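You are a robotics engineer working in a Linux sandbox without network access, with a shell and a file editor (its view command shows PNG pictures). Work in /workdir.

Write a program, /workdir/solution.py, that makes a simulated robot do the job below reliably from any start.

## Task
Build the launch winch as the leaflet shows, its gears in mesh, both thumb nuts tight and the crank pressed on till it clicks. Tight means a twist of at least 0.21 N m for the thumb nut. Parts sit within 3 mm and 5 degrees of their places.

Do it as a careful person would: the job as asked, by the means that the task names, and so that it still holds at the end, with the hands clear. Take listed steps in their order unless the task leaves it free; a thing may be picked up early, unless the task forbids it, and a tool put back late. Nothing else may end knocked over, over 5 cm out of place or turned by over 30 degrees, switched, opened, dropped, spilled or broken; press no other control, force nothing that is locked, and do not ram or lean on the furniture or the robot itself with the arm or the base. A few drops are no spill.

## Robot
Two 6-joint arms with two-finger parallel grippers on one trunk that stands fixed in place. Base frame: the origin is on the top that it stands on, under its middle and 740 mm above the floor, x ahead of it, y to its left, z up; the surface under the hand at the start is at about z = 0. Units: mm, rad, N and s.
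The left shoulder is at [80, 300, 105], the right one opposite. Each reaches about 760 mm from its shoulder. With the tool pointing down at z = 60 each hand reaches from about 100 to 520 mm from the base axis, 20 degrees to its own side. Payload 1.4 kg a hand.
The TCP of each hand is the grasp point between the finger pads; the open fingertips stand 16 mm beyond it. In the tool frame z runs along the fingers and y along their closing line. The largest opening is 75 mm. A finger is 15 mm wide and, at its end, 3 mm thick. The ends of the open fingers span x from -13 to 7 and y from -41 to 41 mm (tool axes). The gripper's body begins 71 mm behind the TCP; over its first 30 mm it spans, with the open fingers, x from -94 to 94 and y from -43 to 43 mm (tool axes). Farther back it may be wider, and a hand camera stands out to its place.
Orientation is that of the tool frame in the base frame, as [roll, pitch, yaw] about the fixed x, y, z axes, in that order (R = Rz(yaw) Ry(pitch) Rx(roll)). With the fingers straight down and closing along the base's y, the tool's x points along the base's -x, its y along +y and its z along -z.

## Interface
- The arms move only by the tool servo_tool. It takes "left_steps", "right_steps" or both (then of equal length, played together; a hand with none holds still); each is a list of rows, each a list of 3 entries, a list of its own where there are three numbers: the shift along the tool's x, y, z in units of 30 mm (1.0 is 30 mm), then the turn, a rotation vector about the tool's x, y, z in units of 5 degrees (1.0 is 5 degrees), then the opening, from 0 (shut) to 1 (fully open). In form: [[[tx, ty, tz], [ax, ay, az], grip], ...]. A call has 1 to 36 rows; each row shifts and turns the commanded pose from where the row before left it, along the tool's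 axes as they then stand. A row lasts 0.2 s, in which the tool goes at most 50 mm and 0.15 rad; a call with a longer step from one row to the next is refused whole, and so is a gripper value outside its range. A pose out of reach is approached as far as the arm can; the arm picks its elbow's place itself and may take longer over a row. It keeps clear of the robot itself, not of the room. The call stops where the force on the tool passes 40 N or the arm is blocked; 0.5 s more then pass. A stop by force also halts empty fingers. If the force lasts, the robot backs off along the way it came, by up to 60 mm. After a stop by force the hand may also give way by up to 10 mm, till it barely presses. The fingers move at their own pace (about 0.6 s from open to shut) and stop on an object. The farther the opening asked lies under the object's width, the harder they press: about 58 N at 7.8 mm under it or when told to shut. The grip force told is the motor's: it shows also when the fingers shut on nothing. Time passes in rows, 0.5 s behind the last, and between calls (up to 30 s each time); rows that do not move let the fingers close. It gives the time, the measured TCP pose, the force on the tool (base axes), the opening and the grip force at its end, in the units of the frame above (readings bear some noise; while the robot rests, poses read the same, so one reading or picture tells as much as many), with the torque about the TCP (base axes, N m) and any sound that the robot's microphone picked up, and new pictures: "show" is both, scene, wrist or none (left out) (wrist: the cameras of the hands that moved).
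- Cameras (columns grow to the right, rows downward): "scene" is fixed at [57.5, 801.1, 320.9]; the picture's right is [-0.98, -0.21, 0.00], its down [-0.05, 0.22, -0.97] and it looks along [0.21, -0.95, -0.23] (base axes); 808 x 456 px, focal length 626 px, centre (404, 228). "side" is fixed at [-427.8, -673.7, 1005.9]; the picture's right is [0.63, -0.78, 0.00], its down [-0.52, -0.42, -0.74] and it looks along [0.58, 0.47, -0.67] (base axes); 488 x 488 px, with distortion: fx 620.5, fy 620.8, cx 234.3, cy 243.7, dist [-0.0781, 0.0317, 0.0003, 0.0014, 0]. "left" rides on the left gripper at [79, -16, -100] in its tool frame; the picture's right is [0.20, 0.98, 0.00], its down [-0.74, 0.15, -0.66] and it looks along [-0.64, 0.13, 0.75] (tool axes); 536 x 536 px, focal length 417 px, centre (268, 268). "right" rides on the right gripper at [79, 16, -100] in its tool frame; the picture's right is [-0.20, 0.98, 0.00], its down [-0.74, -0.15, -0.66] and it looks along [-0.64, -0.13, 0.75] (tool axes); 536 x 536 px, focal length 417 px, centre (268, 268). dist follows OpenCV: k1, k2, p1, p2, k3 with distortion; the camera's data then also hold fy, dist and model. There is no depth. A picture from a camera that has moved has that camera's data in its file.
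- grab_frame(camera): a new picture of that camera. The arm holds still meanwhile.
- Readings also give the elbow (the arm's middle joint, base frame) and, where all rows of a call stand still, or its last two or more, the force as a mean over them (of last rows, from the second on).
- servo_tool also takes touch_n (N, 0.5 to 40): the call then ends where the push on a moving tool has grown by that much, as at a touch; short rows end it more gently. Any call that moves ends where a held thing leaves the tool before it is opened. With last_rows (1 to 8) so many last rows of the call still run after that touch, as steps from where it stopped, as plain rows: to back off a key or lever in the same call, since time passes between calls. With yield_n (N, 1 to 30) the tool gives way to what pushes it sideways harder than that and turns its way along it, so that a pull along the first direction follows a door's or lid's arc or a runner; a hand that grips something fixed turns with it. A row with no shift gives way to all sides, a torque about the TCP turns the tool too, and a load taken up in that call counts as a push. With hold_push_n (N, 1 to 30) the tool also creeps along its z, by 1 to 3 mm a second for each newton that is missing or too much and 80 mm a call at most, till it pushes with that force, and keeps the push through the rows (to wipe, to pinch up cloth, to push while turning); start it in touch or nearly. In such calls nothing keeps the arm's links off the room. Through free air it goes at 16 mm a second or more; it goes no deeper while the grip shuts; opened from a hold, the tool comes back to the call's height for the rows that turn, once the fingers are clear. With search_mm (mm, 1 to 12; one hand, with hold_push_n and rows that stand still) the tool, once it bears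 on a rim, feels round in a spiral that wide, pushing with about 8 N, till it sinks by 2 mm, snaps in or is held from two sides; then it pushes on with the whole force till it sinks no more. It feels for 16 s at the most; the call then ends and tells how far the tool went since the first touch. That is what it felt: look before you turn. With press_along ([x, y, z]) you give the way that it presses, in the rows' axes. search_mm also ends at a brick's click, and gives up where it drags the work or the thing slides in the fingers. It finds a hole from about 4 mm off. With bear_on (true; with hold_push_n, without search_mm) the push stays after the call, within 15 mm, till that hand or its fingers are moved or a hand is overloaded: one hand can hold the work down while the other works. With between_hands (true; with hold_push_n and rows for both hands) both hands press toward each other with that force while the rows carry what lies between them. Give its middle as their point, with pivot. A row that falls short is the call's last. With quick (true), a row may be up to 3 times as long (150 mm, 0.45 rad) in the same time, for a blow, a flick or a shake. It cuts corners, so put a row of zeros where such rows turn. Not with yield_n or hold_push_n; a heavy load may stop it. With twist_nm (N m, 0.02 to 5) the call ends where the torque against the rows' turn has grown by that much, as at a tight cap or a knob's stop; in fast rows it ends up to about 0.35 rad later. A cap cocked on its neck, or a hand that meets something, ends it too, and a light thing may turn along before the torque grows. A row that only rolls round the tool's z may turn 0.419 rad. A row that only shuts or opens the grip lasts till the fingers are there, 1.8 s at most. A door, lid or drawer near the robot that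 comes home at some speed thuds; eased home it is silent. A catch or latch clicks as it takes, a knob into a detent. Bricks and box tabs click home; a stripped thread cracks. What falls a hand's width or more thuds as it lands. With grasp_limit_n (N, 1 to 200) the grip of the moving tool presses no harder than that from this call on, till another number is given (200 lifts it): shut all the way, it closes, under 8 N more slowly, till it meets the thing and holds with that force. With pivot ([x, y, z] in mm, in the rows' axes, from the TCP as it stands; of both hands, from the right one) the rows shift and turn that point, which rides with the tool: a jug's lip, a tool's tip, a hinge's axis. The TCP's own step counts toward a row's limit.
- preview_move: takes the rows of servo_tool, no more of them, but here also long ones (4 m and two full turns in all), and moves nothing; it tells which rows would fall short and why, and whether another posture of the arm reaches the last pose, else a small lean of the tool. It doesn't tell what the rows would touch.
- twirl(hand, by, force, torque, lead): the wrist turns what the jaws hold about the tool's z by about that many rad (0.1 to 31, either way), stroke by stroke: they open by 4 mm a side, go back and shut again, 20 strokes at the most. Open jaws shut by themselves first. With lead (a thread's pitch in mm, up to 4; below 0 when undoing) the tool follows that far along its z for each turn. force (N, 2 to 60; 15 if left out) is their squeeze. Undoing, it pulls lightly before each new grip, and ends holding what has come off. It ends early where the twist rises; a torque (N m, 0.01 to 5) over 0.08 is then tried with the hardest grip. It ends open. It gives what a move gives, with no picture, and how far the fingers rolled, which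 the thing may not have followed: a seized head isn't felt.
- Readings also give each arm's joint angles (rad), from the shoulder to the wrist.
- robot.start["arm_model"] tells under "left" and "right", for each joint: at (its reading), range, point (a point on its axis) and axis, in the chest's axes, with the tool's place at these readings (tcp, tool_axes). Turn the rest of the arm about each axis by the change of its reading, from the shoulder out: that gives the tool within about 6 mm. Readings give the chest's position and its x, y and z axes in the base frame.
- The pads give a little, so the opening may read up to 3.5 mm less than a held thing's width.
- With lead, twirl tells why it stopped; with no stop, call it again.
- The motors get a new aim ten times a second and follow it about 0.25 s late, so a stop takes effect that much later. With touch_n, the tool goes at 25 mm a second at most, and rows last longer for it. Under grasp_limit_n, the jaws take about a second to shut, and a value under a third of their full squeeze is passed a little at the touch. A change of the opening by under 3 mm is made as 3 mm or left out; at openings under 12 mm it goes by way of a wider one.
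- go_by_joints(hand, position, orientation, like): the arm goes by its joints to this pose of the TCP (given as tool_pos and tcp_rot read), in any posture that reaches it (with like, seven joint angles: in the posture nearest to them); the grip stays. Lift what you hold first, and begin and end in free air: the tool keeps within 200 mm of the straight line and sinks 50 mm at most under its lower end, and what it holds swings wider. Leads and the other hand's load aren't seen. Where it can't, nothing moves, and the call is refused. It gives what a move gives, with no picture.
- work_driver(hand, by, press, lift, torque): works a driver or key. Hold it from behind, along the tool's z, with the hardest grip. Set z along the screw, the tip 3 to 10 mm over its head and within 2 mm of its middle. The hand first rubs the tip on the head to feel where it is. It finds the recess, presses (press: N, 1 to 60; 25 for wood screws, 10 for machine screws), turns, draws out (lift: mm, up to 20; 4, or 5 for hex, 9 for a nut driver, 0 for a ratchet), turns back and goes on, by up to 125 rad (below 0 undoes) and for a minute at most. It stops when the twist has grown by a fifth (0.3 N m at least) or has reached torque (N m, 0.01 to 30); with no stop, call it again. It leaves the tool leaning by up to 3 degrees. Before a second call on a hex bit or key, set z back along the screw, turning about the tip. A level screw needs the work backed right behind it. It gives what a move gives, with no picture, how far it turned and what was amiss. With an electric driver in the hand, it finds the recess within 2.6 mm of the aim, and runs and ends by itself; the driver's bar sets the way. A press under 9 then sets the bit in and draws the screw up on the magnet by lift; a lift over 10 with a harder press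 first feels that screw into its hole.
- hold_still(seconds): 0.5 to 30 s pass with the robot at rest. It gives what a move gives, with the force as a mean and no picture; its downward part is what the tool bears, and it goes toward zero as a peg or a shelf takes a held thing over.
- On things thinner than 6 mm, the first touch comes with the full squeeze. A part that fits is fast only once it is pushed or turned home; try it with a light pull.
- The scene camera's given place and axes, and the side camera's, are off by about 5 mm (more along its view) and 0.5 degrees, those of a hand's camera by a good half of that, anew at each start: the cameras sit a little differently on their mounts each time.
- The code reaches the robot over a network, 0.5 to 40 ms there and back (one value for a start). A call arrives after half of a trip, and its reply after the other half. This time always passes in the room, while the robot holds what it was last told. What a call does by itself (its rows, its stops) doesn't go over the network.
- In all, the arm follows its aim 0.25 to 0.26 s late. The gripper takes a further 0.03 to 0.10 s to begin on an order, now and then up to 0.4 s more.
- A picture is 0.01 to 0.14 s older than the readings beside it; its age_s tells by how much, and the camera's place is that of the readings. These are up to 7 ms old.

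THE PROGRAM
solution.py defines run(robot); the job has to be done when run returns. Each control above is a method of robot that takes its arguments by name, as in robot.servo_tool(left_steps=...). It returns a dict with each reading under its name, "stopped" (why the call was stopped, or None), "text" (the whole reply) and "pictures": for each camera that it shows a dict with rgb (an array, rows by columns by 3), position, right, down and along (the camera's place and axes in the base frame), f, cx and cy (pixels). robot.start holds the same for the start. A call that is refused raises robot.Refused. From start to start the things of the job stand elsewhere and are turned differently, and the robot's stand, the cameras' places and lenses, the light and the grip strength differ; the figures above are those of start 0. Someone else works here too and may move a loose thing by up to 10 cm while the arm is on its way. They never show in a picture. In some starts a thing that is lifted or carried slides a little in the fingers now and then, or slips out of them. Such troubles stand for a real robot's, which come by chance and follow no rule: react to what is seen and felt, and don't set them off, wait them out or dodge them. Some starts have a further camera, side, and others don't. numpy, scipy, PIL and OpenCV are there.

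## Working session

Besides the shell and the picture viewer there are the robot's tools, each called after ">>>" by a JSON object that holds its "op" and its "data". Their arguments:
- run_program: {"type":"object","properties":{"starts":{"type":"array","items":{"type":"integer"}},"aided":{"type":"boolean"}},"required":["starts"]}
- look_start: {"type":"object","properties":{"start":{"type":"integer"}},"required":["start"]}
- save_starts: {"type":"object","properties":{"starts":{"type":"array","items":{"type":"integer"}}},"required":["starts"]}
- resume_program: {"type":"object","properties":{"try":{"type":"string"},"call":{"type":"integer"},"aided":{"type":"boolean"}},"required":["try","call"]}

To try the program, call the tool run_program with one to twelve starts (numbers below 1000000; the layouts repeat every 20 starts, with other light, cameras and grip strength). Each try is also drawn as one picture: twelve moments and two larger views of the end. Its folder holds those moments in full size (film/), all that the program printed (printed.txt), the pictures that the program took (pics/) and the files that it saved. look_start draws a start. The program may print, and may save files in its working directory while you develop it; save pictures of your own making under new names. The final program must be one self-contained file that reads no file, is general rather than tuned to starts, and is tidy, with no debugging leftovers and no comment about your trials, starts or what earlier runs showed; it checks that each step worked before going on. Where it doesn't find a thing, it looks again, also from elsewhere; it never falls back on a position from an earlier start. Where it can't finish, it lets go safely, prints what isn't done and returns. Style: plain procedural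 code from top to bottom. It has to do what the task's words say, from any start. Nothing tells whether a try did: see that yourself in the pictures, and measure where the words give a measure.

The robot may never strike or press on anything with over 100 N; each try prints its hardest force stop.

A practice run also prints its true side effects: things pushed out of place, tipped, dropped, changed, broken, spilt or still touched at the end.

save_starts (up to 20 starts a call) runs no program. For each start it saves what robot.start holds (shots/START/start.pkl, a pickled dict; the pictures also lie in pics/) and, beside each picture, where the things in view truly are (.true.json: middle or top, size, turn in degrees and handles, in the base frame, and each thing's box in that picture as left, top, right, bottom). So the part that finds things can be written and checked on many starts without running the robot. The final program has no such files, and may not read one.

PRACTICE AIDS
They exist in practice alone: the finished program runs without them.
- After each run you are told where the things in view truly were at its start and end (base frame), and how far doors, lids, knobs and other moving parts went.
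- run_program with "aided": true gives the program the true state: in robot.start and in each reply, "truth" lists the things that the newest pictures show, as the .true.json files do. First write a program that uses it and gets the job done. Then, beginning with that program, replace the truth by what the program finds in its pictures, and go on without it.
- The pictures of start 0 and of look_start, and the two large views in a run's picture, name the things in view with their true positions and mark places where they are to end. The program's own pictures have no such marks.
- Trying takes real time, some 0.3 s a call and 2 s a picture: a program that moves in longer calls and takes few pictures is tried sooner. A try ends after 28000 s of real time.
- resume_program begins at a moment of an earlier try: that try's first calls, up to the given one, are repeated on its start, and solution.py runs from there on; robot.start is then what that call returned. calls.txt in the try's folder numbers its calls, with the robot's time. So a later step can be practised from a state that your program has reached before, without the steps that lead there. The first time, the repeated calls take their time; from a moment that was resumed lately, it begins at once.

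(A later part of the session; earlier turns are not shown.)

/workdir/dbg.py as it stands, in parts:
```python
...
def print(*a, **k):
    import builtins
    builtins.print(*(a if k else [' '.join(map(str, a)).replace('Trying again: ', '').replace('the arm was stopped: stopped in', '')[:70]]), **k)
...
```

```bash
cd /workdir && cat src/j_hands.py src/m_job.py
```

```text
# ---------------------------------------------------------------- taking hold

def centred(in_hand, hold):
    """The axes of the held spot once the fingers have shut on it, and the part's pose in the hand then."""
    T = in_hand @ hold.frame
    T = aligned(T, unit(T[:3, 2] * [1, 0, 1]))
    T[1, 3] = 0
    spot = axes_pose([np.cross(Y, T[:3, 2]), Y, T[:3, 2]], T[:3, 3])
    if hold.flat:
        T = spot @ spin(Z, np.pi * (T[1, 1] < 0))
    return spot, T @ inverse(hold.frame)


def doubt_about(spot, T, spread):
    """The covariance, in a pose's own axes, for shifts and turns of this spread in another spot's axes."""
    M = inverse(T) @ spot
    A = np.kron(np.eye(2), M[:3, :3])
    A[:3, 3:] = np.cross(M[:3, 3], M[:3, :3].T).T
    return A @ np.diag(np.square(spread)) @ A.T


def slides_seen(view, kind, in_hand, spot, down):
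    """The poses that a part has most likely slid or swung to between the fingers."""
    mount = camera_mount(view.arm)
    points, ways = edges_of(kind, in_hand, mount[:3, 3])
    shown = ~hidden_by(kind, in_hand, mount[:3, 3], carry(in_hand, points), -0.15)
    points, ways = (each[shown][::1 + shown.sum() // 130] for each in (points, ways))
    down = unit(down * [1, 0, 1])
    shifts = np.array([way * (down + aside * np.cross(Y, down)) for way in np.arange(-6, 26, 0.8) for aside in np.arange(-3, 4) * 0.06])
    trials = []
    for angle in np.arange(-30, 31, 1.5):
        T = spot @ spin(Y, angle * DEG) @ inverse(spot) @ in_hand
        normals = pixels_and_normals(view, inverse(T) @ mount, points, ways)[1]
        moved = carry(T, points) + shifts[:, None]
        pixels, weights = project(view, mount, moved), before_hand(view, mount, moved) * rarity(normals)
        step = np.linalg.norm(sample(view.tones, pixels + 1.5 * normals) - sample(view.tones, pixels - 1.5 * normals), axis=2)
        scores = (np.minimum(step, 1.0) * weights).sum(1) / (weights.sum(1) + 0.2) - 0.001 * abs(angle)
        trials.append((scores.max(), shifted(T, shifts[scores.argmax()])))
    return [T for _, T in sorted(trials, key=lambda trial: -trial[0])[:3]]


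def measure_held(view):
    """Fits the held part in the picture, also where it has slid in the fingers."""
    held = view.arm.held
    tool, others = view.camera @ inverse(camera_mount(view.arm)), things_in(view, but=held)
    yaw = 0.4 if held.hold.flat else 5

    def fit(start, centre, slide, turn):
        spot, centre = centred(centre, held.hold)
        doubt = doubt_about(spot, centre, (slide, 0.3, slide, 0.4 * DEG, turn * DEG, yaw * DEG))
        T, found = fit_part(view, held.kind, tool @ start, doubt, others, tool @ centre)
        return found, inverse(tool) @ T

    held.found, T = fit(held.pose, held.taken, 1.0, 1.5)
    if held.found < 0.7:
        starts = slides_seen(view, held.kind, held.pose, centred(held.pose, held.hold)[0], -tool[2, :3])
        found, slid = max([fit(start, start, 1.0, 2.0) for start in starts] + [(0, T)], key=lambda each: each[0])
        if found > max(held.found + 0.15, 0.55):
            held.found, held.taken, T = found, slid, slid
    if held.found > 0.45:
        held.pose = T


def look(arm, about=True):
    """Takes a picture and brings what is known of the arm, its load and (if asked) the loose parts up to date."""
    view = photograph(arm)
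    if arm.held:
        measure_held(view)
    view.registered = (world.board_found and (register(view) > 0 or register(view, play=7) > 0)
                       or arm.grey is None and find_board(view))
    if view.registered:
        arm.slip = view.camera @ inverse(true_tool(arm, view.joints) @ camera_mount(arm))
        balance_white(view)
    view.camera = tool_now(arm) @ camera_mount(arm)
    if arm.grey is not None:
        view.paints = paints(view)
        if about:
            see_parts(view)
            see_axles(view)
            if 'axle' in world.astray:
                see_stray_axles(view)
    return view


def held_pose(arm):
    return tool_now(arm) @ arm.held.pose


def seen_again(view, part):
    """The part as a close picture shows it. If it seems sunk, or the frame is out of sight, its height corrects the arm's."""
    others = obstacles(but=part)
    if part.view != view.number and part.kind in COLOUR:
        fit = fit_lying(view, part.kind, [part.pose], others, covered_by(view, others), 14)
        if fit[0] > LIKELY:
            note_part(view, *fit)
    for T in matched(view, part.kind, [part.pose], others, 14) if part.view != view.number else ():
        T, merit = stands_at(view, part.kind, T, others, 2.0)
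        if merit > 0.68:
            note_part(view, merit, part.kind, T)
    seen = [other for other in loose_parts(part.kind) if other.view == view.number
            and np.linalg.norm(place_of(other) - place_of(part)) < 130]
    if not any(other is part for other in seen):
        gone_astray(part.kind, place_of(part))
        if part.view != view.number:
            forget(part)
    if not seen:
        raise Trouble(f'the {part.kind} is not where it was')
    part = min(seen, key=lambda other: np.linalg.norm(place_of(other) - place_of(part)))
    gap = part.pose[2, 3] - laid(view, part.kind, part.pose, obstacles(but=part))[2, 3]
    if -7 < gap < (0 if view.registered else 7):
        view.arm.slip, part.pose = shifted(view.arm.slip, -gap * Z), shifted(part.pose, -gap * Z)
    return part


def reach_down(arm, tool):
    """Brings the open fingers round a part, feeling their way."""
    glide(arm, moved_out(tool, 28))
    for out in (12, 4, 0, 0):
        if miss(arm, tool) > 1.0 and feel(arm, moved_out(tool, out), 4, 9):
            rise(arm, 2.5)
            if miss(arm, tool) > 6:
                raise Trouble('the fingers met something over the part')
            break
    if world.reply[arm.hand + '_contact_force'][2] > 3.5:
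        rise(arm, 2)


def take_hold(arm, kind, in_hand, hold):
    """Shuts the fingers on a part that has this pose in the hand."""
    in_hand = centred(in_hand, hold)[1]
    arm.held = SimpleNamespace(kind=kind, pose=in_hand, taken=in_hand, hold=hold, found=0.0, fingers=finger_depths(arm, hold.width))
    set_opening(arm, 0)
    if not holding(arm):
        raise Trouble(f'the {kind} is not in the fingers')


def close_on(arm, part, hold):
    """Shuts the fingers on a part, a second time if the picture doesn't show it square between them."""
    for last in (False, True):
        take_hold(arm, part.kind, inverse(tool_now(arm)) @ part.pose, hold)
        look(arm, about=False)
        if last or arm.held.found + FAINT.get(part.kind, 0) > 0.61:
            return
        set_opening(arm, hold.width + GAP)


def pick_up(part, plan):
    """Takes a part by the planned grasp, after a close look, and lifts it clear."""
    arm, kind = plan.arm, part.kind
    for _ in range(4):
        over, wide = moved_out(plan.tool, 40), min(plan.hold.width + 2 * plan.gap + 16, FULL_OPENING)
        cramped = room_from(obstacles(), over[None], hand_balls(arm, wide))[0] < 5
        travel(arm, over, plan.hold.width + 2 * plan.gap if cramped else wide)
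        part = seen_again(look(arm), part)
        plan = part.kind == kind and (plan_carry(part, plan.goal, plan.gap, [arm]) or plan_carry(part, plan.goal, NARROW_GAP, [arm]))
        if not plan:
            raise Trouble(f'the {kind} cannot be taken as it lies')
        if miss(arm, moved_out(plan.tool, 40)) < 20:
            break
    else:
        raise Trouble(f'the {kind} does not hold still')
    part.pose, arm.grip = plan.pose, (plan.hold.width + 2 * plan.gap) / FULL_OPENING
    reach_down(arm, plan.tool)
    forget(part)
    close_on(arm, part, plan.hold)
    for out, pace in ((18, 6), (22, 12)):
        glide(arm, moved_out(tool_now(arm), out), pace)
    if not holding(arm):
        raise Trouble(f'the {kind} has left the fingers')


def let_go(arm, up):
    """Opens the fingers and lifts the hand clear; the part is taken to be where it was held."""
    part = new_part(arm.held.kind, held_pose(arm))
    set_opening(arm, arm.held.hold.width + GAP)
    arm.held = None
    world.parts.append(part)
    glide(arm, moved_out(tool_now(arm), up), 8)
    return part


# ---------------------------------------------------------------- a part that no grasp fits

STROKE = 45.0


def shove_lines(part):
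    """Lines along which a fingertip may push a part: what that gains in room, the start and the way."""
    points, things = carry(part.pose, skin(part.kind)), obstacles(but=part)
    balls, lines = np.c_[points, np.zeros(len(points))], []
    inward = unit((carry(board_pose(), (-80, 0, 0)) - place_of(part)) * [1, 1, 0])
    for yaw in ANY_WAY:
        way, across = spin(Z, yaw)[:3, :2].T
        moves = np.array([pose(share * STROKE * way + 2.5 * Z) for share in (0, 0.25, 0.5, 0.75)])
        room = np.minimum(rooms_from(things, moves, balls[points[:, 2] > points[:, 2].min() + 3]), room_in_bounds(moves, balls)[:, None])
        if room.min() > min(room[0].min() - 1.5, 3) and room_over_ground(moves, balls).min() > -2:
            rear = points[points @ way < (points @ way).min() + 1.5].mean(0)
            rear[2] = max(points[:, 2].min() + 2.5, rear[2] - 6)
            gain = room[-1].min() + 3 * room[-1].mean() + 6 * way @ inward + 30 * abs(way @ part.pose[:3, 1]) * on_its_head(part)
            lines += [(gain - abs(aside) / 2, rear - 11 * way + aside * across, way) for aside in (0, 5, -5, 9, -9)]
    return lines


def best_shove(part, arms):
    """The arm, its tool's pose and the way for pushing a part to where it has more room."""
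    turns = np.array([tool_turn(yaw, lean * DEG) @ pose((-0.7, 0, -15)) for yaw in ANY_WAY for lean in (-16, 8, 32)])
    own, options = [(part.kind, part.pose)], []
    for gain, start, way in sorted(shove_lines(part), key=lambda line: -line[0]):
        for arm in arms if len(options) < 12 else ():
            tools, balls = shifted(turns, start), hand_balls(arm, 0)
            tools = tools[(room_from(own, tools, balls) > 2) & (room_from(own, shifted(tools, 14 * way), balls[:24]) < -1)]
            if len(tools):
                stages = [shifted(tools, shift) for shift in (0 * Z, STROKE * way / 2, STROKE * way, 20 * Z, 40 * Z)]
                costs = awkwardness(arm, stages, 0, obstacles(but=part)) + world.chance.uniform(0, 2)
                if np.isfinite(costs.min()):
                    options.append((costs.min() - gain / 3, arm, tools[costs.argmin()], way))
    if not options:
        raise Trouble(f'the {part.kind} cannot be taken as it lies')
    return min(options, key=lambda option: option[0])[1:]


def shove(part):
    """Pushes a part a short way with the shut fingertips, and looks where it has got to."""
    arm, tool, way = best_shove(part, world.arms.values())
    travel(arm, shifted(tool, 40 * Z), 0)
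    before = place_of(part)
    look(arm)
    tool = shifted(tool, place_of(part) - before)
    if any(feel(arm, shifted(tool, up * Z), 4, 8) for up in (12, 3, 0)):
        rise(arm, 3)
    feel(arm, shifted(tool_now(arm), STROKE * way), 3, 7)
    glide(arm, shifted(tool_now(arm), 3 * (Z - way)), 4)
    lift_out(arm, 45)
    forget(part)
    gone_astray(part.kind, place_of(part) + STROKE * way / 2)
    look_closely(world.missed)
# ---------------------------------------------------------------- the job

SHAFT_FOOT = PLATE_TOP - HOLE_DEPTH
AXLE_TOP, PINION_TOP, BRIDGE_TOP = SHAFT_FOOT + 70, SHAFT_FOOT + 84, POST_TOP + 8
ATTEMPTS = 12


def make_step(kind, y, seat, mouth, driver=None):
    """A part, its place along the frame, and its foot's height where it comes to rest and where it engages."""
    return SimpleNamespace(kind=kind, y=y, seat=seat, mouth=mouth, driver=driver)


STEPS = [*[make_step('axle', y, SHAFT_FOOT, PLATE_TOP) for y in HOLES[1:]],
         make_step('pinion', HOLES[0], SHAFT_FOOT, PLATE_TOP),
         make_step('short spacer', HOLES[2], PLATE_TOP, AXLE_TOP),
         make_step('tall spacer', HOLES[3], PLATE_TOP, AXLE_TOP),
         make_step('blue gear', HOLES[1], PLATE_TOP, AXLE_TOP, driver='pinion'),
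         make_step('green gear', HOLES[2], PLATE_TOP + 9, AXLE_TOP, driver='blue gear'),
         make_step('drum', HOLES[3], PLATE_TOP + 18, AXLE_TOP, driver='green gear'),
         make_step('bridge', 0, POST_TOP, PINION_TOP),
         *[make_step('nut', y, BRIDGE_TOP + THREAD, STUD_TOP) for y in POSTS],
         make_step('crank', HOLES[0], BRIDGE_TOP + 2.4 + SNAP, PINION_TOP)]
FASTEN = {'nut': screw_down, 'crank': press_home}


def goal_of(step):
    """A step's goal; a gear is to come with its gaps facing its driver's teeth."""
    seat, entry = board_pose() @ pose((0, step.y, step.seat)), step.mouth - step.seat
    if step.driver:
        driver = next(part for part in world.parts if part.fixed and part.kind == step.driver)
        phase = wrapped(heading((inverse(board_pose()) @ driver.pose)[:3, 0]) + FIRST_TOOTH[12] + np.pi / 2, 2 * np.pi / 12)
        return make_goal(seat @ spin(Z, np.pi / 2 - phase * 12 / 28 - FIRST_TOOTH[28] - np.pi / 28), entry, period=2 * np.pi / 28)
    return make_goal(seat, entry, (0,), 2 * np.pi) if step.kind == 'bridge' else make_goal(seat, entry)


def fetch(kind, goal):
    """Takes a part of this kind so that it can go to its goal, by way of free spots if need be. Gives the arm."""
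    relays = 0
    for _ in range(10):
        part = locate(kind, goal_pose(goal)[:3, 3])
        plan = plan_carry(part, goal)
        if not plan or plan.cost > UNCLEAR and relays < 3:
            if part.distance > NEAR:
                inspect(part)
                continue
            plan = (cheapest((plan, best_relay(part, goal, GAP)))
                    or plan_carry(part, goal, NARROW_GAP) or best_relay(part, goal, NARROW_GAP))
        if not plan or tries_at(part) == 5 and not is_level(part.pose):
            shove(part)
            continue
        pick_up(part, plan)
        if plan.goal is goal:
            return plan.arm
        if kind == 'bridge' and on_its_head(part) and plan.hold.fits:
            turn_over(plan.arm)
        else:
            put_down(plan.arm, plan.goal)
        relays += 1
    raise Trouble(f'the {kind} cannot be brought within reach')


def confirm(part, view=None):
    """Makes sure that a fitted part is in its place, by this picture or by some closer ones."""
    denials = 0
    for _ in range(7):
        if view and check_place(view, part):
            return
        denials += bool(view and view.registered)
        if denials > 3:
            forget(part)
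            gone_astray(part.kind, place_of(part))
            raise Trouble(f'the {part.kind} has not stayed in its place')
        view = look_closely(place_of(part))
    raise Trouble(f'the place of the {part.kind} is not to be made out')


def note_fitted(part, step):
    """Enters a part as a step's, in its place."""
    part.pose = aligned(part.pose, Z)
    part.pose[:3, 3] = carry(board_pose(), (0, step.y, step.seat))
    part.fixed, part.step, world.tried = True, step, []
    if step.kind != 'axle' or sum(axle.kind == 'axle' and (axle.fixed or in_rack(axle)) for axle in world.parts) > 2:
        world.astray.discard(step.kind)


def fallen_into_place(step):
    """A step's part if it was lost near its place and a close look shows it there; else None."""
    seat = goal_pose(goal_of(step))
    if step.kind not in world.astray or world.missed is None or np.linalg.norm((world.missed - seat[:3, 3])[:2]) > 40:
        return None
    view = look_closely(carry(seat, middle_of(step.kind)))
    there = [part for part in loose_parts(step.kind) if np.linalg.norm(part.pose[:3, 3] - seat[:3, 3]) < 6]
    others = [(kind, T) for kind, T in obstacles() if not any(T is part.pose for part in there)]
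    for yaw in (ANY_WAY if step.kind == 'crank' else [0]) if view else ():
        T, merit = stands_at(view, step.kind, seat @ spin(Z, yaw), others)
        if merit > 0.7 and abs(T[2, 3] - seat[2, 3]) < 2.5:
            for part in there:
                forget(part)
            world.parts.append(new_part(step.kind, T))
            note_fitted(world.parts[-1], step)
            return world.parts[-1]
    return None


def set_in(step):
    """Fetches a step's part, fits it, and sees that it stays there."""
    goal = goal_of(step)
    arm = fetch(step.kind, goal)
    bring(arm, goal)
    engage(arm, goal)
    slide_home(arm, goal)
    part = let_go(arm, 24 + goal.entry / 4)
    note_fitted(part, step)
    confirm(part, look(arm, about=False))
    return part


def do_step(step):
    """Does what is left of one step of the leaflet."""
    part = next((part for part in world.parts if part.step is step), None)
    if part:
        confirm(part)
    else:
        part = fallen_into_place(step) or set_in(step)
    if step.kind in FASTEN:
        FASTEN[step.kind](part)


def persist(action, *arguments):
    """Does something, trying again after a mishap."""
    for attempt in range(ATTEMPTS):
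        try:
            if attempt:
                recover()
            return action(*arguments)
        except (Trouble, world.robot.Refused, ValueError, cv2.error) as trouble:
            print(f'Trying again: {trouble}.')
            if world.aim:
                world.aim[0].failures.append(world.aim[1])
            world.aim = None
    raise Trouble('there were too many mishaps')


def recover():
    """After a mishap: notes a part that was lost, lifts the hands clear and sets down what they still hold."""
    allow_for_shift()
    for arm in world.arms.values():
        if arm.held and not holding(arm):
            gone_astray(arm.held.kind, held_pose(arm)[:3, 3])
            arm.held = None
        if not arm.held and world.reply[arm.hand + '_grasp_force'] > 5:
            set_opening(arm, opening_of(arm) + GAP)
        lowest = carry(tool_now(arm), moving_balls(arm, opening_of(arm))[:, :3])[:, 2].min()
        if not arm.parked and lowest < PINION_TOP + 10:
            lift_out(arm, PINION_TOP + 10 - lowest)
        if arm.held:
            set_aside(arm)


def begin(robot):
    """Sets up what is known of the arms and their cameras."""
    start = robot.start
    world.robot, world.reply, world.parts, world.pictures, world.sounds = robot, start, [], 0, ''
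    world.board_found, world.astray, world.missed, world.tried, world.aim = False, set(), None, [], None
    world.chance = np.random.default_rng(0)
    world.state = np.zeros(2 * ARM_STATES + 4)
    world.doubt = np.diag(np.r_[ARM_DOUBT, ARM_DOUBT, BOARD_DOUBT] ** 2)
    world.arms = {hand: make_arm(start, hand) for hand in HANDS}
    world.farthest = max(read_tool(hand)[0, 3] for hand in HANDS) + 40
    for arm in world.arms.values():
        view = make_view(arm, start['pictures'][arm.hand])
        calibrate_mount(arm, [view])
        place_view(view)
        arm.lens = SimpleNamespace(size=view.size, focal=view.focal, centre=view.centre, mask=view.mask)


def clear_away():
    for arm in world.arms.values():
        park(arm)


def run(robot):
    begin(robot)
    undone = list(STEPS)
    try:
        persist(get_bearings)
        persist(survey)
        while undone:
            persist(do_step, undone[0])
            undone.pop(0)
        print('The winch is built.')
    except Trouble as trouble:
        print(f'Giving up, as {trouble}. Not done: ' + ', '.join(step.kind for step in undone))
    try:
        if undone:
            persist(recover)
        persist(clear_away)
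    except Trouble:
        print('The hands could not be taken clear.')
```

```bash
cd /workdir && cat src/i_plan.py; cat vw.py; ls runs | tail; ls runs/025_start17 runs/025_start17/*|head -60
```

```text
# ---------------------------------------------------------------- planning a carry

ANY_WAY, LENGTHWISE = np.arange(0, 360, 15) * DEG, np.array([0, 180]) * DEG


def grip(width, height, beyond, at=(0, 0), turn=None, headings=ANY_WAY, fits=True):
    """A place to hold a part by: its width, its axes in the part's, how far beyond the TCP it lies, whether it serves for fitting."""
    return SimpleNamespace(width=width, frame=pose((*at, height), 0 * Z if turn is None else turn), beyond=beyond,
                           headings=headings, flat=turn is not None, fits=fits)


BY_WHEEL = grip(60, 4.2, 5, fits=False)
BY_FACES = [grip(7.6, 3.8, 5, turn=unit(np.array([1, side, side])) * 120 * DEG, headings=LENGTHWISE, fits=False) for side in (1, -1)]
GRIPS = {
    'axle': [grip(10, 52, 5), grip(10, 60, 11), grip(10, 42, 11)],
    'pinion': [grip(15.8, 50, 5), grip(10, 75, 11), grip(15.8, 45, 11)],
    'short spacer': [grip(18, 6.3, 11.5)],
    'tall spacer': [grip(18, 11, 8)],
    'blue gear': [grip(16, 33, 5), grip(16, 38, 9), BY_WHEEL],
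    'green gear': [grip(16, 28, 7.5), grip(16, 31, 10), BY_WHEEL],
    'drum': [grip(38.2, 25.6, 7), grip(38.2, 25.6, 10), grip(30.2, 16, 9), BY_WHEEL],
    'bridge': [grip(26, 4, beyond, (0, y), Z * np.pi / 2, LENGTHWISE, fits=not y)
               for beyond, y in ((8, 0), (12, 0), (12, 45), (12, -45), (12, 97), (12, -97))] + BY_FACES,
    'nut': [grip(27, 9.4, 9.5), grip(27, 9.4, 12.5, fits=False)],
    'crank': [grip(21.4, 11, 8, headings=LENGTHWISE), grip(12.8, 29.5, 11, (KNOB, 0)),
              *[grip(17, 8.5, 9, turn=X * side * np.pi / 2, headings=LENGTHWISE) for side in (1, -1)]],
}
LEANS, BEST_LEAN = range(-176, 181, 8), 8 * DEG
EITHER_WAY_UP = ('axle', 'short spacer', 'tall spacer')
# From what tilt, in degrees, a part surely settles on its foot when it is let go.
SETTLES = {'blue gear': 48, 'green gear': 52, 'drum': 48, 'nut': 20, 'short spacer': 35, 'tall spacer': 14, 'crank': 10}
PROPPED = 52
GAP, NARROW_GAP, HOVER = 7.0, 3.5, 24.0
# Beyond these leans the camera shows badly where a part is that is being fitted, which costs so much.
CLEAR_LEANS, UNCLEAR = (-27 * DEG, 50 * DEG), 20.0


def make_goal(T, entry, headings=ANY_WAY, period=0.0, swings=(0,), askew=0.35):
    """Where a part is to go, how far above that it starts to engage, and how it may be turned there.

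    headings are turns about its own axis, swings about the upright. If its heading matters,
    period tells after what angle it fits again. askew bounds the slope of the fingers' closing line.
    """
    turns = [inverse(T) @ turned_about(T, T[:3, 3], swing * Z) @ spin(Z, angle) for swing in swings for angle in headings]
    return SimpleNamespace(at=inverse(board_pose()) @ T, entry=entry, turns=np.array(turns), period=period, askew=askew)


def goal_pose(goal):
    return board_pose() @ goal.at


def plain_pose(part):
    """A part's pose without the turn about its own axis, where that doesn't matter for a grasp."""
    if part.kind in ('bridge', 'crank') or part.pose[2, 2] < -0.9:
        return part.pose
    return aligned(pose(part.pose[:3, 3]), part.pose[:3, 2])


def lean_of(tools):
    return np.arctan2(-tools[..., 2, 0], -tools[..., 2, 2])


def way_out(tools):
    """The direction nearest to straight up in which the open fingers can leave a part."""
    closing = tools[..., :3, 1]
    return unit(Z - closing * closing[..., 2:])


def moved_out(tools, distance):
    tools = tools.copy()
    tools[..., :3, 3] += distance * way_out(tools)
    return tools


def tips_lack(arm, tools, opening, things):
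    """How much higher these tool poses have to be for the fingertips to clear what is under them."""
    tips = hand_balls(arm, opening)[:24]
    return np.maximum(1.2 - np.minimum(room_over_ground(tools, tips), room_from(things, tools, tips)), 0)


def awkwardness(arm, stages, opening, things):
    """A cost for each of many tool poses, taken through these stages; inf where out of reach or blocked."""
    balls = hand_balls(arm, opening)
    tips, rest = balls[balls[:, 2] > 8], balls[balls[:, 2] <= 8]
    joints = [readings_for(arm, tools) for tools in stages]
    slack = np.min([leeway(arm, each) for each in joints], axis=0)
    costs = np.where(slack > JOINT_MARGIN, 0.15 / np.maximum(slack, 0.01), np.inf)
    room, guard = np.full((2, len(costs)), 30.0)
    for tools, each in zip(stages, joints):
        live = np.isfinite(costs)
        if live.any():
            at = tools[live]
            room[live] = np.min([room[live], room_from(things, at, rest), room_over_ground(at, rest),
                                 room_in_bounds(at, rest) + 8], axis=0)
            guard[live] = np.minimum(guard[live], room_from_robot(arm, each[live], opening))
            touching = np.minimum(room_from(things, at, tips), room_over_ground(at, tips)) < 0.2
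            costs[np.flatnonzero(live)[touching | (room[live] < 2.5) | (guard[live] < TIGHTEST)]] = np.inf
    costs += sum(setback(arm, tools) for tools in (stages[0], stages[-1])) + np.maximum(20 - guard, 0) ** 2 / 200
    return costs + 6 / np.maximum(room, 1) + np.abs(lean_of(stages[0]) - BEST_LEAN) / (32 * DEG) + 3 * np.abs(stages[0][:, 2, 1])


def best_place(arm, in_hand, width, goal, things):
    """The cost and the tool's pose for the best way to bring a part, held like this, to its goal."""
    tools = goal_pose(goal) @ goal.turns @ inverse(in_hand)
    tools = tools[(np.abs(tools[:, 2, 1]) < goal.askew) & (tools[:, 2, 2] < (0 if goal.entry else -0.55))]
    if not len(tools):
        return np.inf, None
    lack = np.minimum(tips_lack(arm, tools, width + GAP, things), 4.0)
    stages = [shifted(tools, up * Z) for up in np.linspace(0, goal.entry + HOVER, 3 + int(goal.entry / 20))]
    stages[0][:, 2, 3] += lack
    costs = awkwardness(arm, stages, width + GAP, things) + lack / 2
    beyond = np.maximum(CLEAR_LEANS[0] - lean_of(tools), lean_of(tools) - CLEAR_LEANS[1]) * (goal.entry > 0)
    costs += np.where(beyond > 0, UNCLEAR + 0.3 * beyond / DEG, 0)
    lens = SimpleNamespace(**vars(arm.lens))
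    lens.mask = hand_mask(lens, arm, width)
    marks = carry(board_pose(), edges_of('frame', np.eye(4), 500 * Z)[0][::4])
    for i in np.flatnonzero(costs < costs.min() + 2):
        camera = shifted(tools[i], goal.entry * Z) @ camera_mount(arm)
        near = np.linalg.norm(marks - camera[:3, 3], axis=1) < 300
        costs[i] += 20 / (10 + (in_sight(lens, project(lens, camera, marks)) & near).sum())
    return costs.min(), tools[costs.argmin()]


def best_carry(part, goal, gap, arms, but):
    """The easiest way for one hand to take a part to its goal, its fingers passing it by this gap; or None."""
    things, plain, best = obstacles(but or part), plain_pose(part), None
    options = [(abs(lean * DEG - BEST_LEAN) / (16 * DEG) * is_level(plain) + 0.6 * min(rank, 1), rank, lean, hold)
               for lean in LEANS for rank, hold in enumerate(GRIPS[part.kind]) if hold.fits or not goal.entry]
    for least, rank, lean, hold in sorted(options, key=lambda option: option[0]):
        if best and best.cost < least + 0.9:
            break
        tools = plain @ hold.frame @ np.array([tool_turn(yaw, lean * DEG) for yaw in hold.headings]) @ pose(-hold.beyond * Z)
        tools = tools[(tools[:, 2, 2] < -0.5) & (np.abs(tools[:, 2, 1]) < 0.5)]
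        for arm in (arms or world.arms.values()) if len(tools) else ():
            lack = tips_lack(arm, tools, hold.width + 2 * gap, things)
            picks = moved_out(tools, lack[:, None])
            fitting = (lack < 3.5) & (room_from([(part.kind, plain)], picks, hand_balls(arm, hold.width + 3)) > 0.5)
            if not fitting.any():
                continue
            picks, lack = picks[fitting], lack[fitting]
            costs = awkwardness(arm, [moved_out(picks, up) for up in (0, 18, 40)], hold.width + 2 * gap, things)
            alike = picks[:, :3, 0] @ tool_now(arm)[:3, 0]
            sight = np.linspace((0, 0, hold.beyond, 0), (*arm.mount[:3, 3] - 40 * Z, 0), 14)[2:-3]
            costs += np.maximum(2 - room_from(things, picks, sight) / 8, 0)
            costs += 0.6 * min(rank, 1) + lack / 4 + 0.2 * (1 - alike) - 0.7 * (alike > np.cos(6 * DEG))
            for i in np.argsort(costs)[:3 if part.kind in ('crank', 'bridge') else 1]:
                if costs[i] < (best.cost if best else np.inf):
                    cost = costs[i] + best_place(arm, inverse(picks[i]) @ plain, hold.width, goal, things)[0]
                    if cost < (best.cost if best else np.inf):
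                        best = SimpleNamespace(cost=cost, arm=arm, tool=picks[i], pose=part.pose, hold=hold, goal=goal, gap=gap)
    return best


def plan_carry(part, goal, gap=GAP, arms=None, but=None):
    """The best carry; a lying part whose ends are alike is taken to lie whichever way round suits better."""
    plan = best_carry(part, goal, gap, arms, but)
    if part.kind in EITHER_WAY_UP and abs(part.pose[2, 2]) < 0.7:
        twin = new_part(part.kind, part.pose @ pose(2 * middle_of(part.kind), np.pi * X))
        other = best_carry(twin, goal, gap, arms, but or part)
        if other and (not plan or other.cost < plan.cost):
            plan = other
    return plan


def free_spots(part):
    """Spots on the mat where a part has room round it."""
    spots = np.array([board_pose() @ pose((*xy, BOARD_TOP)) for xy in BOARD_MIDDLE + grid(300, 20)
                      if (np.abs(xy - BOARD_MIDDLE) < BOARD_HALF - 45).all()])
    girth = max(p.radius for p in solids(part.kind)) if part.pose[2, 2] > 0.5 else 30
    return spots[room_from(obstacles(but=part), spots, np.array([[0, 0, 8, girth], [0, 0, 40, girth]])) > 22, :3, 3]


def resting(kind, turn, spot):
    """A part in this orientation with its middle over a spot that it rests on."""
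    T = pose(-carry(turn, middle_of(kind))) @ turn
    return shifted(T, spot - carry(T, skin(kind))[:, 2].min() * Z)


def bridge_rest(roll):
    """The goal for laying the bridge on its rests, rolled by so many degrees, so that it settles in their middle."""
    T = resting('bridge', spin(Y, roll * DEG), BRIDGE_REST + 8 * np.sin(roll * DEG) * X)
    return make_goal(board_pose() @ T, 0, LENGTHWISE, askew=0.7 if roll == PROPPED else 0.35)


def standing_stops(kind, spot):
    """Goals for standing a part on a spot: upright, or so little tilted that it settles."""
    stops = [make_goal(pose(spot), 0)]
    if kind in SETTLES:
        headings = np.array([-105, -90, -75, 75, 90, 105]) * DEG if kind == 'crank' else ANY_WAY
        stops.append(make_goal(resting(kind, spin(Y, SETTLES[kind] * DEG), spot), 0, headings, swings=ANY_WAY[::2]))
    return stops


def lying_stops(part, spot, outward):
    """Goals for laying a part on a spot so that it points another way."""
    turn = pose(turn=turn_of(plain_pose(part)))
    return [make_goal(resting(part.kind, spin(Z, outward + way - heading(turn[:3, 2])) @ turn, spot), 0,
                      (0,) if part.kind == 'crank' else ANY_WAY) for way in (0, np.pi)]


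def on_its_head(part):
    return part.pose[2, 2] < -0.7 and part.kind not in EITHER_WAY_UP and (part.kind == 'crank' or part.pose[2, 2] < -0.9)


def tipping_stops(part, spot):
    """Goals for letting a part go that lies on its head, so far tipped that it falls on its side; the surest first."""
    if part.kind != 'crank':
        return [make_goal(resting(part.kind, spin(Y, (TILTS[part.kind][-2] + less) * DEG), spot), 0, swings=ANY_WAY[::2])
                for less in (0, 7, 14)]
    turn = pose(turn=turn_of(part.pose))
    return [make_goal(resting('crank', spin(unit(turn[:3, 0] * [1, 1, 0]), roll * DEG) @ turn, spot), 0, (0,), swings=ANY_WAY[::2], askew=0.7)
            for roll in (38, -38, 28, -28)]


def cheapest(plans):
    return min(filter(None, plans), key=lambda plan: plan.cost, default=None)


def relay_spots(part, goal):
    """Free spots that are handy between a part and its goal, well apart, the handiest first."""
    def reach(point):
        return np.array([np.linalg.norm((point - arm.points[0])[:2]) for arm in world.arms.values()])

    def stretch(spot):
        ends = place_of(part), goal_pose(goal)[:3, 3]
        return sum(np.maximum(reach(spot), reach(end)).min() + 0.3 * abs(reach(spot)[reach(end).argmin()] - 320)
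                   for end in ends) + 0.1 * np.linalg.norm(spot - ends[0])

    spots = []
    for spot in sorted(free_spots(part), key=stretch):
        if len(spots) < 8 and all(np.linalg.norm(spot - other) > 55 for other in spots):
            spots.append(spot)
    return spots


def best_relay(part, goal, gap):
    """A carry to a free spot from where the part can go on to its goal or is nearer to that; or None."""
    def via(first, onward, otherwise):
        first.cost = first.cost / 2 + (onward.cost if onward else otherwise)
        return first

    if part.kind == 'bridge':
        return cheapest(plan_carry(part, bridge_rest(roll), gap) for roll in (0, PROPPED)) or plan_carry(part, bridge_rest(180), gap)
    spots, relays = relay_spots(part, goal), []
    if on_its_head(part):
        plans = (plan_carry(part, stop, gap) for stops in zip(*[tipping_stops(part, spot) for spot in spots[:4]]) for stop in stops)
        return next(filter(None, plans), None)
    for rank, spot in enumerate(spots if part.kind != 'axle' else ()):
        first = cheapest(plan_carry(part, stop, gap) for stop in standing_stops(part.kind, spot))
        if first:
            relays.append(via(first, plan_carry(new_part(part.kind, pose(spot)), goal, but=part), 60 + rank))
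        if rank > 0 and any(relay.cost < UNCLEAR for relay in relays):
            return cheapest(relays)
    for rank, spot in enumerate(spots if part.pose[2, 2] < 0.7 else ()):
        foot = min((arm.points[0] for arm in world.arms.values()), key=lambda point: np.linalg.norm(point - spot))
        for stop in lying_stops(part, spot, heading(spot - foot)):
            first, there = plan_carry(part, stop, gap), new_part(part.kind, goal_pose(stop))
            onward = [goal] if part.kind == 'axle' else standing_stops(part.kind, spot)
            if first:
                relays.append(via(first, cheapest(plan_carry(there, each, but=part) for each in onward), 70 + rank))
        if rank > 0 and any(relay.cost < 50 for relay in relays):
            break
    return cheapest(relays)
# vw.py RUN call[,call...] [crop] : re-run look() offline on logged pictures and draw overlays into v/a.png
from dev import *
import sys
class Stub:
    def __init__(s,r): s.r=r
    def servo_tool(s,**k): return s.r
_logs={}
def getlog(run):
    import zlib
    if run not in _logs and os.path.exists(f'/workdir/runs/{run}/log.z'):
        f=open(f'/workdir/runs/{run}/log.z','rb');log=[];marks={}
        while f.peek(1):
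            e=pickle.loads(zlib.decompress(pickle.load(f)))
            if e.get('snap'): e['snap']=zlib.compress(e['snap'],1)
            if 'start' in e: start=e['start']
            elif 'mark' in e: marks[e['mark']]=(e['name'],e['snap'])
            else: log.append(e)
        _logs[run]=start,log,marks
    if run not in _logs: _logs.clear(); _logs[run]=pickle.load(open(f'/workdir/runs/{run}/log.pkl','rb'))
    return _logs[run]
def restore(run,n):
    e=next(e for e in getlog(run)[1] if e['n']>=n and e['snap'])
    unsnap(e['snap']);r=dict(e['reply']);hand=list(r['pictures'])[0]
    if 'rgb' not in r['pictures'][hand]:
        names=sorted(glob.glob(f'/workdir/runs/{run}/pics/*.png'),key=lambda f:int(os.path.basename(f).split('_')[0]))
        name=names[-sum(1 for x in getlog(run)[1] if x['snap'] and x['n']>=e['n'])];assert hand in name
        r['pictures']={hand:dict(r['pictures'][hand],rgb=cv2.imread(name)[:,:,::-1])}
    world.reply=r;world.robot=Stub(r)
    return world.arms[hand],e
def unsnap(s):
    import zlib
    world.astray=set();world.tried=[];world.chance=np.random.default_rng(0)
    vars(world).update(pickle.loads(s if s[0]==0x80 else zlib.decompress(s)))
def at_mark(run,n):
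    _,log,marks=getlog(run);unsnap(marks[n][1]);world.reply=[e for e in log if e['n']<=n][-1]['reply']
def rel(T):
    B = inverse(board_pose()) @ T
    return '[%.1f %.1f %.1f | %.1f %.1f yaw %.1f]' % (*B[:3, 3], *(np.arcsin(B[:2, 2]) / DEG), heading(B[:3, 0]) / DEG)
def show(run,n,crop=0,about=True,s=None,draw=True):
    arm,e=restore(run,n);v=look(arm,about and not arm.held)
    items=things_in(v) if draw else []
    if arm.held: print(e['n'],'held %.2f'%arm.held.found,rel(held_pose(arm)))
    else: print(e['n'],v.registered,[(p.kind,round(p.merit,2),rel(p.pose)) for p in world.parts if p.view==v.number])
    im=overlay(v,items,s or (2 if crop else 1),(tool_now(arm)[:3,3]+tool_now(arm)[:3,2]*(15 if arm.held else 40),crop) if crop else None)
    cv2.putText(im,str(e['n']),(5,20),0,.7,(255,255,255),2);return im
if __name__=='__main__':
    crop=int(sys.argv[3]) if len(sys.argv)>3 else 0
    ns=[int(n) for n in sys.argv[2].split(',')]
    tile([show(sys.argv[1],n,crop,draw=len(sys.argv)<5) for n in ns],min(len(ns),3))
023_start72
023_start73
023_start77
023_start78
023_start86
023_start87
024_start17
024_start6
025_start17
025_start6
runs/025_start17/calls.txt
runs/025_start17/film.png
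runs/025_start17/log.z
runs/025_start17/printed.txt
runs/025_start17/solution.py
runs/025_start17/trace.txt

runs/025_start17:
calls.txt
film
film.png
log.z
pics
printed.txt
solution.py
trace.txt

runs/025_start17/film:
00_0s.png
01_7s.png
02_12s.png
03_12s.png
04_24s.png
05_32s.png
06_42s.png
07_47s.png
08_54s.png
09_54s.png
10_62s.png
11_65s.png

runs/025_start17/pics:
000_left.json
000_left.png
000_right.json
000_right.png
000_scene.json
000_scene.png
000_side.json
000_side.png
004_left.json
004_left.png
006_left.json
006_left.png
009_left.json
009_left.png
013_right.json
013_right.png
016_right.json
016_right.png
020_right.json
020_right.png
027_right.json
027_right.png
034_right.json
034_right.png
```

```bash
cd /workdir && cat runs/025_start17/calls.txt | cut -c1-200 | tail -12; cat runs/025_start17/printed.txt | tail -30 | cut -c1-250; python3 -c "
from PIL import Image
import glob
a=[Image.open('runs/025_start17/pics/034_right.png')]+[Image.open(f) for f in sorted(glob.glob('runs/025_start6/pics/0[2-9]*_left.png'))[:11]]
print(sorted(glob.glob('runs/025_start6/pics/0[2-9]*_left.png'))[:11])
im=Image.new('RGB',(4*400,3*400))
for i,x in enumerate(a): im.paste(x.resize((400,400)),(i%4*400,i//4*400))
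im.save('v/a.png')
"
```

```text
16 45.7 s servo_tool
17 47.5 s servo_tool
18 49.0 s servo_tool
19 50.1 s servo_tool
20 51.3 s servo_tool
21 52.0 s servo_tool
22 53.6 s servo_tool
23 55.0 s servo_tool
24 62.4 s servo_tool
25 63.5 s servo_tool
26 64.3 s servo_tool
27 65.5 s servo_tool
2832, in take_hold
    return _th(arm, kind, in_hand, hold)
  File "so
real 44 cpu 11 MB 217 calls 27 clock 66
['runs/025_start6/pics/020_left.png', 'runs/025_start6/pics/029_left.png', 'runs/025_start6/pics/035_left.png', 'runs/025_start6/pics/039_left.png', 'runs/025_start6/pics/041_left.png', 'runs/025_start6/pics/048_left.png', 'runs/025_start6/pics/053_left.png', 'runs/025_start6/pics/062_left.png', 'runs/025_start6/pics/064_left.png', 'runs/025_start6/pics/069_left.png', 'runs/025_start6/pics/077_left.png']
```

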